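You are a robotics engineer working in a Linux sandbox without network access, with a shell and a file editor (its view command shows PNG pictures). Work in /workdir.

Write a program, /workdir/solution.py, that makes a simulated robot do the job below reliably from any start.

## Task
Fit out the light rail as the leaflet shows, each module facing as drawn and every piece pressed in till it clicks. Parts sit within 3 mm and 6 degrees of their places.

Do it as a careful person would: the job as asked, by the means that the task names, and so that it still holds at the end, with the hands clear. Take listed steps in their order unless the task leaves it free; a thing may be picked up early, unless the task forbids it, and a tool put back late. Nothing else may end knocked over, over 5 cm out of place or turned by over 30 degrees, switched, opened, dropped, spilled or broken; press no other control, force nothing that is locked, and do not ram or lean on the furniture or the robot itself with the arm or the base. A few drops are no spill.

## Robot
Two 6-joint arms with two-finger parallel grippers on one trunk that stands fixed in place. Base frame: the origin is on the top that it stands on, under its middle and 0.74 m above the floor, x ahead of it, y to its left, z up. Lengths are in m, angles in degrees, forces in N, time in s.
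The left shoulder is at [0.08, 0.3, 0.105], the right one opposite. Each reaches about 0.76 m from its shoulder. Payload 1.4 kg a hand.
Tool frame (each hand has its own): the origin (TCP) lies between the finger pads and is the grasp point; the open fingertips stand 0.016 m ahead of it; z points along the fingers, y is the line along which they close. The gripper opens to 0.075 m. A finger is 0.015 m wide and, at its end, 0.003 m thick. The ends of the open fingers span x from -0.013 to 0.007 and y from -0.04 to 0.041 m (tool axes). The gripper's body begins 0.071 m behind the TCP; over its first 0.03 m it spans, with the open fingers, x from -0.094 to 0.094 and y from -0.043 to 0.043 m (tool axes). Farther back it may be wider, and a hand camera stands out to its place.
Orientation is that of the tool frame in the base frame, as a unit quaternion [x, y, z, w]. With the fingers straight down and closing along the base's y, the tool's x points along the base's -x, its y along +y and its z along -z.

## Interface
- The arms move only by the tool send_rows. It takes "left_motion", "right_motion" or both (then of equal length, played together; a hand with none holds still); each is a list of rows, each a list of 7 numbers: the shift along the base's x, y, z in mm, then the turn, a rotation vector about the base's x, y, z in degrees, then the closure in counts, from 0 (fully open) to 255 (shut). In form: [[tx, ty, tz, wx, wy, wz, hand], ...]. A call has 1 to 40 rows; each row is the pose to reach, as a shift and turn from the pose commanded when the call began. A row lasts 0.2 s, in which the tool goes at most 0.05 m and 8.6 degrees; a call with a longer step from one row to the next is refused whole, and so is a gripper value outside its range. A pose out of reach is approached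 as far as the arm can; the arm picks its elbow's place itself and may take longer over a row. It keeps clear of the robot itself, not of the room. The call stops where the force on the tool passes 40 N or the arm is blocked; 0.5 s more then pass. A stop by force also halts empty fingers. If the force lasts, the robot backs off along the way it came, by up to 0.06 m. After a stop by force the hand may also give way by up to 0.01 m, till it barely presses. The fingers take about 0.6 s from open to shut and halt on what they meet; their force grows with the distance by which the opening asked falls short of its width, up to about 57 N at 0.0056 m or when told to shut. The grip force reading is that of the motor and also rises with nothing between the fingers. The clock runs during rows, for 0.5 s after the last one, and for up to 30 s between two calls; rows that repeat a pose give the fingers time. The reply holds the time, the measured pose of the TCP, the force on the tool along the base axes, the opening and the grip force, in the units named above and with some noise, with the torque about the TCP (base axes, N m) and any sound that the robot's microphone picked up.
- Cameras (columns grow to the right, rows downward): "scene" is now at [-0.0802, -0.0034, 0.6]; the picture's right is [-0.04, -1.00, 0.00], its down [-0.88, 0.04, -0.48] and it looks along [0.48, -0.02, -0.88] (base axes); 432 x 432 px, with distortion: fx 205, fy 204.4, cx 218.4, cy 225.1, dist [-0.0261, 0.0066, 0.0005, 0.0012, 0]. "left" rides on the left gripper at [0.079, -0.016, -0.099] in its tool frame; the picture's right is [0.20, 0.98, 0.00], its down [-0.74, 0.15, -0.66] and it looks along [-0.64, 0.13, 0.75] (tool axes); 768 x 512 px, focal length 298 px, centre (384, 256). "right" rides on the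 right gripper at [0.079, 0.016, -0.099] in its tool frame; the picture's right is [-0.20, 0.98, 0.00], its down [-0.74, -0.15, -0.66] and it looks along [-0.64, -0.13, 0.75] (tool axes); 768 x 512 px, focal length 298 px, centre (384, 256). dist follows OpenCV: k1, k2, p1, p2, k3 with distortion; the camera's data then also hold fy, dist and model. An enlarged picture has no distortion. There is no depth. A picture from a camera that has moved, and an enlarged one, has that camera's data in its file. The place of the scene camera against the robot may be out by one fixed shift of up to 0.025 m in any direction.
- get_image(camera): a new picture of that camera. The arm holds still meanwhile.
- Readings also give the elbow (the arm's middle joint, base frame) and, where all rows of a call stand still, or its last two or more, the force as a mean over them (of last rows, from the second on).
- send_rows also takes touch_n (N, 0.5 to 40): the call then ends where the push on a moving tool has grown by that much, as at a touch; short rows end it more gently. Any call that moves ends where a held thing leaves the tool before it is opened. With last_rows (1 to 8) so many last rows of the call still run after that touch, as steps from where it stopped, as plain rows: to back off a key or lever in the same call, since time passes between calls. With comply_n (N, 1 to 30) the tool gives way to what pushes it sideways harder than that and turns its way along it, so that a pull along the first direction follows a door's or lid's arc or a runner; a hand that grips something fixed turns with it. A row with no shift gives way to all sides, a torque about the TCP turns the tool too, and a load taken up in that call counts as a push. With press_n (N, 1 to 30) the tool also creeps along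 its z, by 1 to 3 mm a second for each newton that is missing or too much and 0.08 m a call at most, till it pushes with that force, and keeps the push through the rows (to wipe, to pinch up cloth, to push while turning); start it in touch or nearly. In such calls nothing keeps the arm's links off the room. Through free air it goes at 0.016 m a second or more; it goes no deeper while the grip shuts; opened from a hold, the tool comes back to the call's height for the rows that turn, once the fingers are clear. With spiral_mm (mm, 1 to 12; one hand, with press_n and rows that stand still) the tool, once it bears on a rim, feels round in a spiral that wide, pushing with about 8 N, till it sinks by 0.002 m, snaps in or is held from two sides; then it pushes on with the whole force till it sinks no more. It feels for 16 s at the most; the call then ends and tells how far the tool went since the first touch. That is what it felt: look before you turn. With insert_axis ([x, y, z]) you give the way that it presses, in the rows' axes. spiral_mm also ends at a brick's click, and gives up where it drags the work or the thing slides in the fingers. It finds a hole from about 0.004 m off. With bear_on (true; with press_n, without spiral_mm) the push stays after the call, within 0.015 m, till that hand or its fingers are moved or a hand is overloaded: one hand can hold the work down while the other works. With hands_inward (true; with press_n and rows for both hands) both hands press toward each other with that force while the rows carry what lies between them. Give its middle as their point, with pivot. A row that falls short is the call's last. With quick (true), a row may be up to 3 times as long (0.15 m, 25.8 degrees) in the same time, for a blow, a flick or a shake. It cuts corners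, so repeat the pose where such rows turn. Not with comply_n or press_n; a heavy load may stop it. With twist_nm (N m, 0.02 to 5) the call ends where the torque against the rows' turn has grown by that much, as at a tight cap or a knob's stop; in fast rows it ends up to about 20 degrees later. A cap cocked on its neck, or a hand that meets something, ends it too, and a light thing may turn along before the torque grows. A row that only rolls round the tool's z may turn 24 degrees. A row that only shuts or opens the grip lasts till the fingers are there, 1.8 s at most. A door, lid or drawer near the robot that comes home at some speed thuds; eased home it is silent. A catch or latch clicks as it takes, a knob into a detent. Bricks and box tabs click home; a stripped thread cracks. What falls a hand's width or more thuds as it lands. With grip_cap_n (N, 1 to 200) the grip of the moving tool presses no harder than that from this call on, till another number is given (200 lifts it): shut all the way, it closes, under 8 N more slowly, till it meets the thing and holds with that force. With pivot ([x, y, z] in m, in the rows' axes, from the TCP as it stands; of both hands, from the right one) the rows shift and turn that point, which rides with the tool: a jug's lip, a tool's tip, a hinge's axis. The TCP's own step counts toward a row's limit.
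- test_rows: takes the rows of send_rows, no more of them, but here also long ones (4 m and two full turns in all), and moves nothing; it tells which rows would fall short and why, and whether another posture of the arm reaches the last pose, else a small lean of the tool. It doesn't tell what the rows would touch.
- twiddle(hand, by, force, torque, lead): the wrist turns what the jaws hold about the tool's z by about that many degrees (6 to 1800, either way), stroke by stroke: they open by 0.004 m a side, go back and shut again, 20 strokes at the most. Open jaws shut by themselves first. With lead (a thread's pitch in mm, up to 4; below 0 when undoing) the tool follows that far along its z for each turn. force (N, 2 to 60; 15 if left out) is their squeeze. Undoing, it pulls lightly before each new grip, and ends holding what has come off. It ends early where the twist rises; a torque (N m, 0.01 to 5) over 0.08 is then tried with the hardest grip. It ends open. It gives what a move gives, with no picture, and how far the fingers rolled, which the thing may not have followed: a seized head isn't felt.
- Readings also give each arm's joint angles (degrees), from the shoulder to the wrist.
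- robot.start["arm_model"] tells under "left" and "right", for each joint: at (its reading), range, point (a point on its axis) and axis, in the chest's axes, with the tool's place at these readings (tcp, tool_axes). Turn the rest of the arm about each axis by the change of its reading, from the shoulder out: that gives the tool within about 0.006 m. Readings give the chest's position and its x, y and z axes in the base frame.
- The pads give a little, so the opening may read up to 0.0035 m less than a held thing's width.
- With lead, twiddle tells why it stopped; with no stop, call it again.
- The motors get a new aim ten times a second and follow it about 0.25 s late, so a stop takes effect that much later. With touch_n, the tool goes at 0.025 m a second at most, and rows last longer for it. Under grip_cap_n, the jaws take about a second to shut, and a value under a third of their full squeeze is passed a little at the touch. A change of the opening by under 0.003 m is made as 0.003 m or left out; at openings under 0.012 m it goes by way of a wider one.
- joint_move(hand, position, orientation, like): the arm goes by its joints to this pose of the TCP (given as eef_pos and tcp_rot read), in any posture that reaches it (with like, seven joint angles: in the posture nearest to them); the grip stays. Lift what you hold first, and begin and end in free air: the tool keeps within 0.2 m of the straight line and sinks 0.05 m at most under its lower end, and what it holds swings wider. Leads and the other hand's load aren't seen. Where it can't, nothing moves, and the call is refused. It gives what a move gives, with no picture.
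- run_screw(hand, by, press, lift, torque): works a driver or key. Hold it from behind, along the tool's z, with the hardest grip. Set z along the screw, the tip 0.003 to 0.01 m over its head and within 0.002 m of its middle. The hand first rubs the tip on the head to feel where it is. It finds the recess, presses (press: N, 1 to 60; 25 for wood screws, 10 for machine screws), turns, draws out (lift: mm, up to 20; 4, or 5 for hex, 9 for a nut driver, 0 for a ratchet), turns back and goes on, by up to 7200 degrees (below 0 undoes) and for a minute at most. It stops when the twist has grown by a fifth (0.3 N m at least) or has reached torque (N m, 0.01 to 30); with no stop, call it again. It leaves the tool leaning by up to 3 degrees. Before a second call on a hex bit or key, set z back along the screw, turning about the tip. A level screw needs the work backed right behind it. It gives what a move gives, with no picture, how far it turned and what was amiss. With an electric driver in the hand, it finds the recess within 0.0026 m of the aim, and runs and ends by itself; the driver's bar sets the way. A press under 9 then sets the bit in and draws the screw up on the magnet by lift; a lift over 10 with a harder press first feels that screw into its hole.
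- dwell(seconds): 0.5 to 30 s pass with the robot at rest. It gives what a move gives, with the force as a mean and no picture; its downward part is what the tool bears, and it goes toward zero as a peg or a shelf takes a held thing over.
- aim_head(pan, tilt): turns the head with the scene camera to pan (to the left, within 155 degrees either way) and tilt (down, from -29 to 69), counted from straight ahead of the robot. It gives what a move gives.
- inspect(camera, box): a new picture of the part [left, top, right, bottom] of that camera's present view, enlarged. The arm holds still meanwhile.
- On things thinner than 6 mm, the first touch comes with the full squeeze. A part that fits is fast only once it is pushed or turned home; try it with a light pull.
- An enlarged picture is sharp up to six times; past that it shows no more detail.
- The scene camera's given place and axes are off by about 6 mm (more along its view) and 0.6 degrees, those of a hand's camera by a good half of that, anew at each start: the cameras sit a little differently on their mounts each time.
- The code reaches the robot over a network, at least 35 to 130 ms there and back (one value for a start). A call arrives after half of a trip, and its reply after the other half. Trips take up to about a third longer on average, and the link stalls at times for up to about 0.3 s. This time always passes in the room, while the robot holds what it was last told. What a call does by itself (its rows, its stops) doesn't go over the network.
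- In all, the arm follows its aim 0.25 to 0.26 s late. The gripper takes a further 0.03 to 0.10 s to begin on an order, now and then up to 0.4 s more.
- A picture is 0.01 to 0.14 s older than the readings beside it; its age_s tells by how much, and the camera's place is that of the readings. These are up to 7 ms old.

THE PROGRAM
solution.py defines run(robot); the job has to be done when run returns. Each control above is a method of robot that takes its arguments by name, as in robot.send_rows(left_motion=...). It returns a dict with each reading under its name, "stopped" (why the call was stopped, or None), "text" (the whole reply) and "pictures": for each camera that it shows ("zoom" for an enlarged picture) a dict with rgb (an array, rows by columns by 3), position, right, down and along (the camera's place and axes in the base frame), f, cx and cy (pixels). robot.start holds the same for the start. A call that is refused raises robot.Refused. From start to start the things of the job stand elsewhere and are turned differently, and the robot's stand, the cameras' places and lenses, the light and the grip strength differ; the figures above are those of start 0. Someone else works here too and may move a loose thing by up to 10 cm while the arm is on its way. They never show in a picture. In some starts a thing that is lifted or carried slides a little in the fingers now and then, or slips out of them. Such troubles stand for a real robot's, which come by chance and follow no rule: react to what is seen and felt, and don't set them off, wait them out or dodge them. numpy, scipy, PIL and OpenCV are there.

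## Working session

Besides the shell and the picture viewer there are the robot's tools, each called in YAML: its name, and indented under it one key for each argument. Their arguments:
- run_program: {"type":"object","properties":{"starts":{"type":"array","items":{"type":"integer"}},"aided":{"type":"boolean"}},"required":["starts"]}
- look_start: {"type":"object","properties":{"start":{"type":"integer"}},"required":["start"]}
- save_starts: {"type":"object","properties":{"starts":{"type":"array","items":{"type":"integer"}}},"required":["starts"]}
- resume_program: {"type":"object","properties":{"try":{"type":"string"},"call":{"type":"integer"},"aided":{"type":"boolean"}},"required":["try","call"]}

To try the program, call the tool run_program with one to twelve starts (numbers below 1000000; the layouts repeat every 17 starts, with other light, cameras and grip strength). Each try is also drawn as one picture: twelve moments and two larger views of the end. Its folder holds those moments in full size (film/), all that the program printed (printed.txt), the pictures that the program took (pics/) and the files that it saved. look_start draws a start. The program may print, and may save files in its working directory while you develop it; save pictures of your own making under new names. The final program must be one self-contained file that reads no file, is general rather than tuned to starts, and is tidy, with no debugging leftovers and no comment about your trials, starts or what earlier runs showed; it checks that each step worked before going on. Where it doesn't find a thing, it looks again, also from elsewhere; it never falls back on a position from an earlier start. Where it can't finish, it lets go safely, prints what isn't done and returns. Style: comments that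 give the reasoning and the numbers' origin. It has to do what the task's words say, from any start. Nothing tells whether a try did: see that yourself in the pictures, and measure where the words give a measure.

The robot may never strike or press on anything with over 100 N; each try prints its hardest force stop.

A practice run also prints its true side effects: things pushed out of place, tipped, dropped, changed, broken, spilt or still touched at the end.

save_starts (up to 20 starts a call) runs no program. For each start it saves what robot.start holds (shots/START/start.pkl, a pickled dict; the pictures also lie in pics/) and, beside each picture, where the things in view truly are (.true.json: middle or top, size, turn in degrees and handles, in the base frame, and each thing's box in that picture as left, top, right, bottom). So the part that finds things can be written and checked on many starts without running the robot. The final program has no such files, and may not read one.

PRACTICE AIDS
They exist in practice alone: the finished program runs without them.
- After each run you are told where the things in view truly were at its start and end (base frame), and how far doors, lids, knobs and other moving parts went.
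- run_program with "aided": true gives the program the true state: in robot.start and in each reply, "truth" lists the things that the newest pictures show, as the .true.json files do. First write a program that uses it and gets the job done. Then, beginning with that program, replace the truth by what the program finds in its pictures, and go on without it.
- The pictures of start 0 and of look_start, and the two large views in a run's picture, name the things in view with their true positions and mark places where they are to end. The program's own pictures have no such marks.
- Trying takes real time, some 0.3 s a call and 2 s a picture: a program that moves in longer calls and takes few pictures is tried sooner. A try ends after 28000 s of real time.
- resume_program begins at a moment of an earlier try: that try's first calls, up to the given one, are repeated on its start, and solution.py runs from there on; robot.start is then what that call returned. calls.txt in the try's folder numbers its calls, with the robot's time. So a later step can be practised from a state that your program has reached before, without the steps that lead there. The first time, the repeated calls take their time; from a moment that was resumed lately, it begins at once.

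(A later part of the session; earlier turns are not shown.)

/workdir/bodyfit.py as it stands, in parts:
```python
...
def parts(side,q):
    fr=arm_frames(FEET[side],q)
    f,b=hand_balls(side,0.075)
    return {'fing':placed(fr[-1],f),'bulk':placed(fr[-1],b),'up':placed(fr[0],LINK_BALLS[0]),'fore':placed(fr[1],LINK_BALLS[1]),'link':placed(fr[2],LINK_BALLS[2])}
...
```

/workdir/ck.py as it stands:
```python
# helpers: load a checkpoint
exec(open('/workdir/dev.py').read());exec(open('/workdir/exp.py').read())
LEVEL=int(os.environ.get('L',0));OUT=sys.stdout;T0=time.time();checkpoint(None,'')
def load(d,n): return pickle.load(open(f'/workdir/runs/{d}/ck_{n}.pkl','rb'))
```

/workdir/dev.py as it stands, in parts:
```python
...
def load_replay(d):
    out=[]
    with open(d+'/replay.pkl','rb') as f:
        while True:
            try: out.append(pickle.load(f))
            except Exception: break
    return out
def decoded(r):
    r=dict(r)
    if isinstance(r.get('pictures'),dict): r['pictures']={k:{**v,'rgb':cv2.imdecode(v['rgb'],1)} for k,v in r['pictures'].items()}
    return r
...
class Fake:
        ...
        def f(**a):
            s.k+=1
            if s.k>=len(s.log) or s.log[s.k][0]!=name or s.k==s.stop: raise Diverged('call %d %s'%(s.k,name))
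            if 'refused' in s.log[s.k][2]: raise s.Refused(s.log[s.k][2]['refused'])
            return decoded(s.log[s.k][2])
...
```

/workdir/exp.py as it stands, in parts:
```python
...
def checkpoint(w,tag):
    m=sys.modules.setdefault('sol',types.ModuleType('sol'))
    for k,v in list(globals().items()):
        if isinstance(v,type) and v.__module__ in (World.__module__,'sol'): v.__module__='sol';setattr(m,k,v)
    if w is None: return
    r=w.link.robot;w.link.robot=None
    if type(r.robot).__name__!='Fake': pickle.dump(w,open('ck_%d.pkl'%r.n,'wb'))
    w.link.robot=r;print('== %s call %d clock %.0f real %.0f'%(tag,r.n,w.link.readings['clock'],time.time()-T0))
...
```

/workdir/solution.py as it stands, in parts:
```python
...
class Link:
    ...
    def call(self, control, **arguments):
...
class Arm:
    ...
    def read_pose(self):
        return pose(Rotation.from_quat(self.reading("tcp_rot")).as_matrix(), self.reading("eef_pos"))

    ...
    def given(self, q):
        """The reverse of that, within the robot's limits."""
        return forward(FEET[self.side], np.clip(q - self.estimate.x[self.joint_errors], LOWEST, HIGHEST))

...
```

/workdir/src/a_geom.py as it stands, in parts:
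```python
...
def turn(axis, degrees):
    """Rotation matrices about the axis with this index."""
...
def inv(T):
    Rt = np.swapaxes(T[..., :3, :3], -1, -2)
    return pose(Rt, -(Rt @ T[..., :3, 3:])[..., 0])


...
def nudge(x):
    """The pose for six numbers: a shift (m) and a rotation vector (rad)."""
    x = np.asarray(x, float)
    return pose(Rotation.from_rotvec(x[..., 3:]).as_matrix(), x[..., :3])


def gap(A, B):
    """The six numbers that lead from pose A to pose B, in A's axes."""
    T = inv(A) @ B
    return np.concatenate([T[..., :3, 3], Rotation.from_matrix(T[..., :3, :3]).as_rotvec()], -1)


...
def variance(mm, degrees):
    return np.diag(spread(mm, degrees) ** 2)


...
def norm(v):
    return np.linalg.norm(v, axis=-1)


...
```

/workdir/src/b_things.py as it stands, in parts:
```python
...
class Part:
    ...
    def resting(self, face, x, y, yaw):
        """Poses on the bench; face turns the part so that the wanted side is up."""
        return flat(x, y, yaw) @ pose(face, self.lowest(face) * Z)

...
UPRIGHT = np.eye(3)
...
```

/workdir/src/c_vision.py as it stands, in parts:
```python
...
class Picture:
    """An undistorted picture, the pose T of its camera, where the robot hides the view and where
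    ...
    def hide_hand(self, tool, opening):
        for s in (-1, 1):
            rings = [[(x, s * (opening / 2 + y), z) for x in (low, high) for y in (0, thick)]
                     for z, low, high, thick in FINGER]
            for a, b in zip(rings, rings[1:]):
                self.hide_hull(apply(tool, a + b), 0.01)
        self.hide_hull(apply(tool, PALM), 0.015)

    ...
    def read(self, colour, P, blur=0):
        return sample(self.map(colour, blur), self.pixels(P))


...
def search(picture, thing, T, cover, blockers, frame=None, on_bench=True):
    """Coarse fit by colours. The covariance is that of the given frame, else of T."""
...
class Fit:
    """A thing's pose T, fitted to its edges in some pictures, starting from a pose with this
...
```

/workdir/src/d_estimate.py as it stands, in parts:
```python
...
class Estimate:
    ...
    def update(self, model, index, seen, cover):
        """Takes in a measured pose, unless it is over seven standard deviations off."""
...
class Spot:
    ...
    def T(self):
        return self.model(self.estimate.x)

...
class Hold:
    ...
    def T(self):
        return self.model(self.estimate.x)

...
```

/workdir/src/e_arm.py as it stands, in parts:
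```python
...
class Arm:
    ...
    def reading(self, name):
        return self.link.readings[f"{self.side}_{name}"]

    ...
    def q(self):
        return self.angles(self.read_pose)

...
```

View /workdir/v/bg1.png

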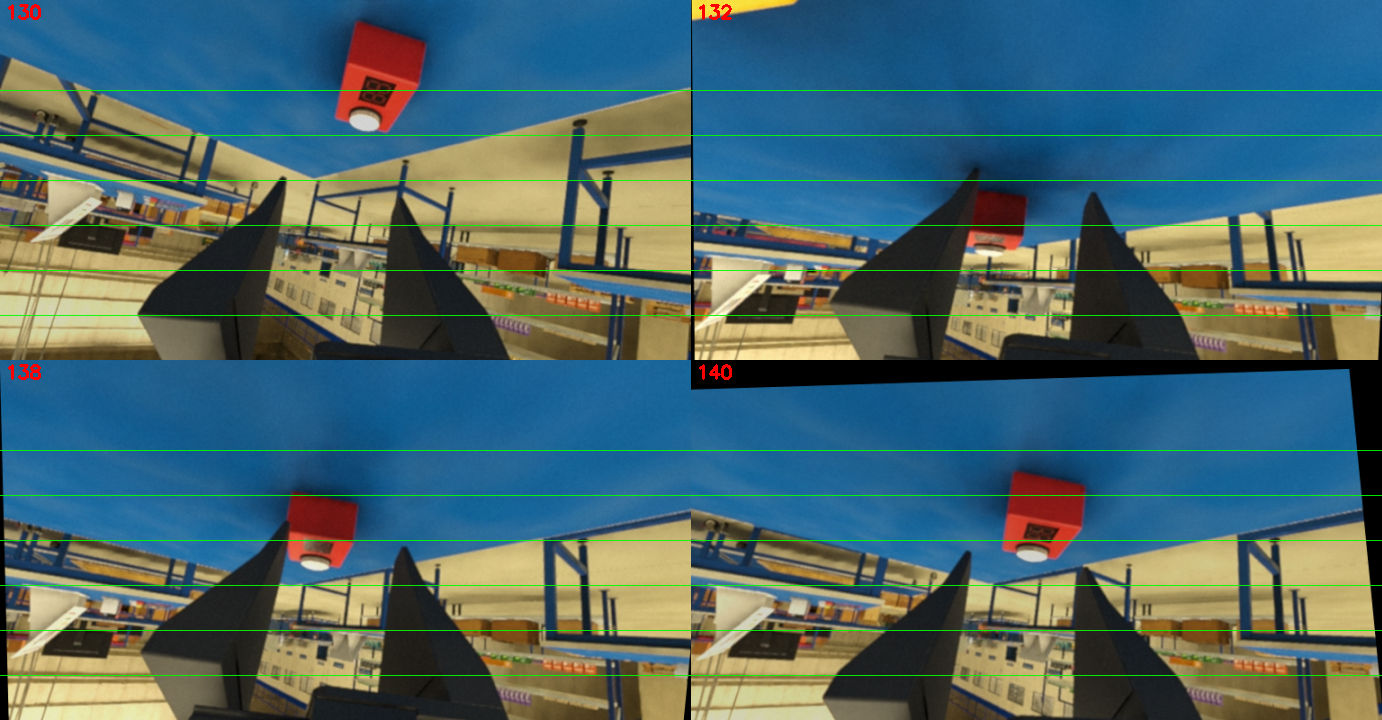

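```bash
cd /workdir; export OMP_NUM_THREADS=1; cat > trueq.py <<'EOF'
exec(open('/workdir/ck.py').read())
np.set_printoptions(precision=1,suppress=True,linewidth=200)
d,ck,side,idx,x,y,yaw,a,b=sys.argv[1:];w=load(d,ck);arm=w.arms[side=='right'];part=w.parts[int(idx)]
L=load_replay('runs/'+d);TT=part.resting(UPRIGHT,float(x),float(y),float(yaw));M=arm.mount@nudge(w.estimate.x[arm.mount_errors])
print('errors',w.estimate.x[arm.joint_errors])
for k,(n,ar,r) in enumerate(L[:int(b)]):
    w.link.readings.update({c:v for c,v in r.items() if c!='pictures'})
    if n=='send_rows': nrows=len(list(ar.values())[0])
    if k>=int(a) and n=='get_image' and ar['camera']==side:
        p=Picture(decoded(r)['pictures'][side]);p.T=arm.tool@M;p.hide_hand(arm.tool,arm.opening)
        if norm(p.eye-TT[:3,3])>0.25: continue
        c=variance(20,3);f=Fit([p],part,search(p,part,TT,c,[]),c,[])
        if f.share<0.8: continue
        tool=TT@inv(f.T)@p.T@inv(M);e=gap(arm.tool,tool);R=arm.tool[:3,:3];sw=turn(2,-arm.q[0])
        print(k,nrows,'q',arm.q[1:4],'true-est radial,side,z',sw@R@e[:3]*1000,'rot',np.degrees(sw@R@e[3:]),'F',arm.reading('ft_force'),round(f.share,2),r['pictures'][side]['age_s'])
EOF
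python trueq.py 030_start54 127 left 2 0.523 0.716 74 128 340;python trueq.py 032_start54 127 left 2 0.523 0.716 74 128 200
```

```text
errors [-2.1  0.4  0.5 -3.2  3.2 -0.5]
130 14 q [61.8 27.6 57. ] true-est radial,side,z [-9.9 16.4  3. ] rot [ 0.3 -0.8  0.5] F [1.1, -0.1, 0.4] 0.91 0.049
132 6 q [63.5 31.7 52.8] true-est radial,side,z [-15.   15.6  -5.1] rot [-0.   1.   0.3] F [1.8, 1.7, 0.7] 0.93 0.036
141 16 q [64.3 22.6 60.8] true-est radial,side,z [-0.1 16.8 21.5] rot [ 2.1 -3.2  1.4] F [0.7, 1.1, 1.3] 0.87 0.025
147 16 q [62.9 26.7 57.8] true-est radial,side,z [-8.  19.5  7.1] rot [ 0.4 -1.3  0.8] F [2.6, 1.6, 1.0] 0.88 0.05
149 6 q [61.9 35.  51.5] true-est radial,side,z [-14.7  15.8  -4.3] rot [-0.2  1.1  0.5] F [-4.2, -3.3, -0.7] 0.92 0.047
157 16 q [67.  21.1 61.7] true-est radial,side,z [ 2.3 19.  28.4] rot [ 1.1 -4.9  0.9] F [3.0, 2.0, -0.9] 0.9 0.026
163 16 q [62.6 26.3 58.6] true-est radial,side,z [-11.   19.    2.5] rot [ 0.2 -0.7  0.7] F [1.0, 0.5, 1.8] 0.97 0.044
165 6 q [65.5 28.3 54.7] true-est radial,side,z [-16.1  16.   -5.2] rot [0.2 1.1 0.5] F [-0.3, 0.2, 0.3] 0.92 0.041
173 16 q [62.9 27.1 57.6] true-est radial,side,z [-9.5 19.2  4. ] rot [ 0.4 -0.7  0.9] F [3.8, 3.2, 1.7] 0.93 0.024
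175 5 q [65.9 27.  55.4] true-est radial,side,z [-15.9  16.1  -4.7] rot [0.1 1.3 0.7] F [0.0, 0.8, 1.2] 0.95 0.034
183 16 q [62.8 27.2 58.8] true-est radial,side,z [-10.2  19.4   4. ] rot [ 0.1 -1.   0.7] F [-0.7, 0.4, -0.4] 0.88 0.042
185 5 q [62.9 33.4 52.8] true-est radial,side,z [-14.7  15.3  -4.6] rot [0.2 1.3 0.6] F [-2.6, -2.4, -0.2] 0.91 0.038
193 16 q [64.9 22.1 59.8] true-est radial,side,z [-5.3 19.2 16.2] rot [ 0.6 -3.   0.7] F [2.1, 1.7, 1.0] 0.93 0.019
195 7 q [60.4 36.4 50.7] true-est radial,side,z [-24.8  16.8 -22.4] rot [ 0.4  3.  -0.4] F [-1.8, -2.2, -0.5] 0.98 0.033
201 16 q [64.9 24.  60.1] true-est radial,side,z [-4.6 19.2 15.8] rot [ 0.5 -2.9  0.8] F [2.2, 1.1, 0.8] 0.99 0.028
203 6 q [62.8 33.1 53.1] true-est radial,side,z [-24.8  18.  -21.3] rot [ 0.4  2.6 -0.5] F [-7.5, -5.2, -0.6] 0.96 0.048
211 16 q [66.8 22.4 62.3] true-est radial,side,z [ 5.3 17.7 31.6] rot [ 1.9 -4.7  1.5] F [0.9, 1.5, 0.8] 0.88 0.025
214 3 q [66.  25.2 61.7] true-est radial,side,z [-17.3  19.8  -4.2] rot [0.  0.  0.1] F [-4.2, -3.2, -1.2] 0.82 0.048
220 16 q [64.4 27.  58.8] true-est radial,side,z [-10.8  19.2   3.1] rot [-0.2 -0.6  0.6] F [-0.3, 0.4, 1.1] 0.89 0.043
226 16 q [66.3 24.5 62.5] true-est radial,side,z [-2.  19.3 18.9] rot [-0.1 -3.8  0.5] F [-0.9, 0.0, 0.2] 0.89 0.034
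228 4 q [64.8 30.7 55.8] true-est radial,side,z [-16.6  15.9  -5.3] rot [0.  0.8 0.2] F [-4.1, -3.6, -2.4] 0.86 0.043
236 16 q [66.  24.  61.6] true-est radial,side,z [ 1.8 19.3 24.5] rot [ 0.4 -4.7  0.8] F [2.7, 1.6, 0.0] 0.93 0.027
238 5 q [63.4 33.3 54. ] true-est radial,side,z [-22.4  20.2 -22.7] rot [ 2.5 -0.5 -1.9] F [-5.8, -4.9, -1.9] 0.8 0.023
246 16 q [61.7 30.3 57.8] true-est radial,side,z [-15.8  19.2  -7.3] rot [-0.3  1.1  0.7] F [3.5, 1.0, 1.7] 0.86 0.034
252 16 q [62.9 30.2 58.7] true-est radial,side,z [-15.5  19.3  -6.2] rot [-0.4  0.8  0.2] F [2.5, 2.1, 1.2] 0.83 0.039
258 16 q [62.6 31.8 58. ] true-est radial,side,z [-14.3  19.6  -5.7] rot [0.  0.5 0.1] F [2.1, 2.0, 0.7] 0.82 0.038
264 16 q [62.5 30.6 58.9] true-est radial,side,z [-14.5  18.9  -5.5] rot [-0.3  0.6  0.3] F [-3.2, -1.0, 0.9] 0.85 0.032
270 16 q [63.2 30.3 58.3] true-est radial,side,z [-15.2  19.3  -5.3] rot [-0.4  0.5  0.4] F [2.9, 2.6, 0.4] 0.86 0.028
276 16 q [63.6 28.  60.2] true-est radial,side,z [-10.7  19.1   2.7] rot [-0.1 -0.7  0.5] F [0.2, 1.2, -0.1] 0.88 0.051
282 16 q [62.9 29.9 59.6] true-est radial,side,z [-12.2  19.3  -1.6] rot [-0.5 -0.1  0.5] F [0.3, 0.1, 0.8] 0.85 0.04
288 16 q [62.3 31.6 58.3] true-est radial,side,z [-15.   18.6  -6.2] rot [-0.2  0.8  0.3] F [3.1, 2.4, 0.4] 0.82 0.045
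294 16 q [63.4 28.6 59.4] true-est radial,side,z [-14.8  19.1  -5.7] rot [-0.2  0.6  0.5] F [1.9, 1.1, 1.4] 0.86 0.046
300 16 q [62.3 31.9 58.2] true-est radial,side,z [-14.5  19.4  -4.8] rot [-0.3  0.5  0.2] F [-4.4, -1.5, 0.1] 0.83 0.042
306 16 q [62.2 31.9 58.1] true-est radial,side,z [-15.   18.9  -5.3] rot [-0.1  0.7  0.4] F [1.3, 1.7, 0.3] 0.83 0.032
312 16 q [62.6 32.2 57.9] true-est radial,side,z [-14.2  19.6  -5. ] rot [-0.1  0.6  0.3] F [-2.2, -0.9, 0.4] 0.83 0.051
318 16 q [63.  30.8 58.3] true-est radial,side,z [-16.6  20.1 -11. ] rot [-0.1  1.1 -0.1] F [5.2, 4.2, 0.3] 0.82 0.043
324 16 q [62.7 30.6 58.5] true-est radial,side,z [-15.   18.7  -4.6] rot [-0.3  0.7  0.3] F [1.1, 1.5, 1.1] 0.82 0.033
330 16 q [63.2 29.  60.5] true-est radial,side,z [-14.1  18.5  -3.3] rot [-0.3  0.5  0.3] F [0.5, 0.8, 2.4] 0.8 0.049
336 16 q [61.6 32.5 57.9] true-est radial,side,z [-14.9  19.   -6.1] rot [-0.3  0.8  0.4] F [3.7, 2.5, 0.9] 0.82 0.023
errors [-1.9  0.4  0.3 -3.1  2.7 -1. ]
130 14 q [66.1 21.4 61.2] true-est radial,side,z [ 5.2 12.3 35. ] rot [ 0.8 -5.7  0.9] F [2.1, 1.0, 0.4] 0.92 0.023
132 8 q [61.1 36.5 52.5] true-est radial,side,z [-49.6  -0.1 -20.6] rot [ 1.9 -0.8 -5. ] F [-6.8, -5.2, 1.7] 0.83 0.039
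138 16 q [63.7 28.8 59.1] true-est radial,side,z [-14.3  16.4  -6.5] rot [-0.4  0.6  0.7] F [2.9, 3.4, 1.1] 0.88 0.049
140 5 q [70.  15.7 59.8] true-est radial,side,z [-11.9  15.7  -2.7] rot [0.3 0.6 1.3] F [0.9, 1.1, 0.7] 0.91 0.039
142 6 q [68.8 26.7 52.8] true-est radial,side,z [-19.5  10.8  -4.7] rot [-0.2  1.4  1.4] F [-5.2, -3.3, -1.2] 1.0 0.04
144 5 q [71.2 19.9 54.5] true-est radial,side,z [-18.3  12.   -6.3] rot [0.1 1.1 1.2] F [1.1, 0.0, 0.2] 0.97 0.042
146 5 q [67.  28.1 49.5] true-est radial,side,z [-28.6  11.8 -21.5] rot [-0.3  3.6  0.8] F [-3.5, -2.4, -1.8] 0.93 0.048
148 5 q [69.4 22.1 52.5] true-est radial,side,z [-18.1  13.   -6.4] rot [-0.1  0.9  0.8] F [-0.2, -0.6, -0.3] 0.92 0.021
150 5 q [71.2 19.1 56.3] true-est radial,side,z [-14.8  12.3  -4.5] rot [0.  1.1 1. ] F [-2.9, -2.6, 0.1] 0.9 0.051
152 5 q [68.8 26.2 51.7] true-est radial,side,z [-19.3  12.2  -5. ] rot [0.  1.1 1.4] F [-3.9, -2.3, -0.9] 0.96 0.02
174 26 q [53.  42.3 63.1] true-est radial,side,z [-7.9 13.1 -3.8] rot [ 0.  -0.6  1.1] F [-6.6, -4.6, -2.5] 0.85 0.04
176 4 q [52.8 44.8 59.7] true-est radial,side,z [-8.3 15.3 -4. ] rot [ 0.1 -0.3  1.3] F [-0.8, 0.0, 0.5] 0.9 0.023
178 5 q [54.8 47.6 55.1] true-est radial,side,z [-7.8 15.  -3.1] rot [0.3 0.1 1.5] F [0.0, 0.1, -0.1] 0.85 0.033
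192 13 q [54.3 47.7 36.1] true-est radial,side,z [-11.8  13.3  -5.4] rot [-0.   0.8  0.8] F [-1.8, -1.0, 0.5] 0.94 0.019
194 5 q [56.4 48.5 32.4] true-est radial,side,z [-11.6  12.5  -4.6] rot [0. 1. 1.] F [-0.1, 0.9, 0.8] 0.9 0.039
196 5 q [59.8 47.8 29.1] true-est radial,side,z [-13.1  11.8  -4.6] rot [-0.1  1.5  0.7] F [-1.3, -1.7, 1.0] 0.93 0.022
198 5 q [59.8 48.  29. ] true-est radial,side,z [-12.6  11.9  -4.4] rot [-0.1  1.4  0.9] F [-1.5, -1.6, 0.3] 0.9 0.027
```

```bash
cd /workdir; export OMP_NUM_THREADS=1; cat > exp_sing.py <<'EOF'
exec(open('/workdir/exp.py').read().split('def run(robot)')[0]) if 0 else None
def run(robot):
    global T0
    T0=time.time();checkpoint(None,'')
    np.set_printoptions(precision=1,suppress=True,linewidth=200)
    w=pickle.load(open('/workdir/runs/032_start54/ck_127.pkl','rb'));w.link.robot=robot;w.link.readings.update({k:v for k,v in robot.start.items() if k!='pictures'})
    arm=w.arms[0];part=w.parts[2];TT=part.resting(UPRIGHT,0.523,0.716,74);M=arm.mount@nudge(w.estimate.x[arm.mount_errors])
    def show(tag):
        r=robot.get_image(camera='left');p=Picture(r['pictures']['left']);given=p.T;p.T=arm.tool@M;p.hide_hand(arm.tool,arm.opening)
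        c=variance(20,3);f=Fit([p],part,search(p,part,TT,c,[]),c,[])
        tool=TT@inv(f.T)@p.T@inv(M);e=gap(arm.tool,tool);R=arm.tool[:3,:3];sw=turn(2,-arm.q[0])
        print(tag,w.link.readings['clock'],arm.reading('joint angles')[1:5],np.array(arm.reading('eef_pos'))*1000,'pic',(given[:3,3]-(arm.read_pose@arm.mount)[:3,3])*1000,'err',sw@R@e[:3]*1000,np.degrees(sw@R@e[3:])[1].round(1),round(f.share,2))
    show('at')
    for k in range(5):
        w.link.call('dwell',seconds=0.5);show('dwell')
    for k in range(3):
        w.link.call('send_rows',left_motion=[[0,0,0,0,0,0,int(255*(1-0.056/0.075))]]*2);show('still')
    for k in range(2):
        w.link.call('dwell',seconds=2);show('dwell')
EOF
cat src/[a-z]_*.py exp_common.py exp.py exp_sing.py > solution.py
```

```text
(no output)
```

resume_program:
  try: "runs/032_start54"
  call: 129
  aided: true

```text
start 54: the program ran to its end; ended at 208 s after 21 calls; force stops 0; side effects: none; picture: runs/033_start54/film.png
truly, at the start (base frame, m): feed module middle [0.221, -0.075, 0.013], turned 144.0 degrees; green light module middle [0.114, -0.143, 0.016], turned 109.0 degrees; red light module middle [0.523, 0.716, 0.016], turned 74.0 degrees; white light module middle [0.372, 0.04, 0.016], turned -74.0 degrees; yellow light module middle [0.532, 0.546, 0.016], turned -177.0 degrees; purple light module middle [0.329, 0.332, 0.016], turned -91.0 degrees; end cap middle [0.422, 0.15, 0.011], turned 101.0 degrees; end cap middle [0.178, 0.014, 0.011], turned -70.0 degrees; light rail leaflet middle [0.633, -0.029, 0.133], turned -130.0 degrees
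truly, at the end (base frame, m): feed module middle [0.488, 0.368, 0.021], turned -135.0 degrees; green light module middle [0.444, 0.324, 0.024], turned -135.0 degrees; red light module middle [0.523, 0.716, 0.016], turned 74.0 degrees; white light module middle [0.372, 0.04, 0.016], turned -74.0 degrees; yellow light module middle [0.532, 0.546, 0.016], turned -177.0 degrees; purple light module middle [0.329, 0.332, 0.016], turned -91.0 degrees; end cap middle [0.422, 0.15, 0.011], turned 101.0 degrees; end cap middle [0.178, 0.014, 0.011], turned -70.0 degrees
at 191.3 [66.0, 0.0, 20.5, 64.7] [512.2 672.3  62. ] pic [-0.7 -0.3 -2.2] err [ 4.8 12.3 34.8] -5.6 0.92
dwell 192.7 [66.4, 0.0, 20.4, 64.1] [513.9 673.4  59.5] pic [-1.7 -0.7 -1.2] err [-17.1  13.6  -8.7] 0.9 0.88
dwell 194.1 [66.4, 0.0, 20.7, 64.1] [513.1 673.1  57.6] pic [-1.  -0.4  0.2] err [-17.1  13.3  -7.2] 0.7 0.9
dwell 195.5 [66.3, 0.0, 20.8, 64.1] [513.1 673.2  57.6] pic [-1.  -0.5  0.3] err [-17.2  13.3  -7.2] 0.7 0.9
dwell 196.9 [66.3, 0.0, 20.8, 64.1] [513.  673.2  57.6] pic [-1.2 -0.4  0.3] err [-17.3  13.4  -7.2] 0.6 0.89
dwell 198.3 [66.3, 0.0, 20.8, 64.1] [512.9 673.2  57.6] pic [-1.2 -0.4  0.3] err [-17.2  13.6  -7.3] 0.6 0.9
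still 199.7 [66.3, 0.0, 20.8, 64.1] [512.8 673.3  57.6] pic [-1.1 -0.5  0.3] err [-17.1  13.4  -7.3] 0.6 0.89
still 201.0 [66.3, 0.0, 20.9, 64.1] [512.7 673.3  57.6] pic [-1.1 -0.4  0.3] err [-16.9  13.5  -7.3] 0.7 0.88
still 202.3 [66.3, 0.0, 20.9, 64.0] [512.7 673.4  57.6] pic [-1.3 -0.4  0.2] err [-17.2  13.4  -7.3] 0.6 0.89
dwell 205.2 [66.2, 0.0, 20.9, 64.0] [512.5 673.3  57.7] pic [-1.3 -0.4  0.1] err [-17.1  13.5  -7.4] 0.7 0.88
dwell 208.1 [66.2, 0.0, 21.0, 64.0] [512.4 673.4  57.7] pic [-1.3 -0.5  0.2] err [-17.1  13.7  -7.4] 0.7 0.88
```

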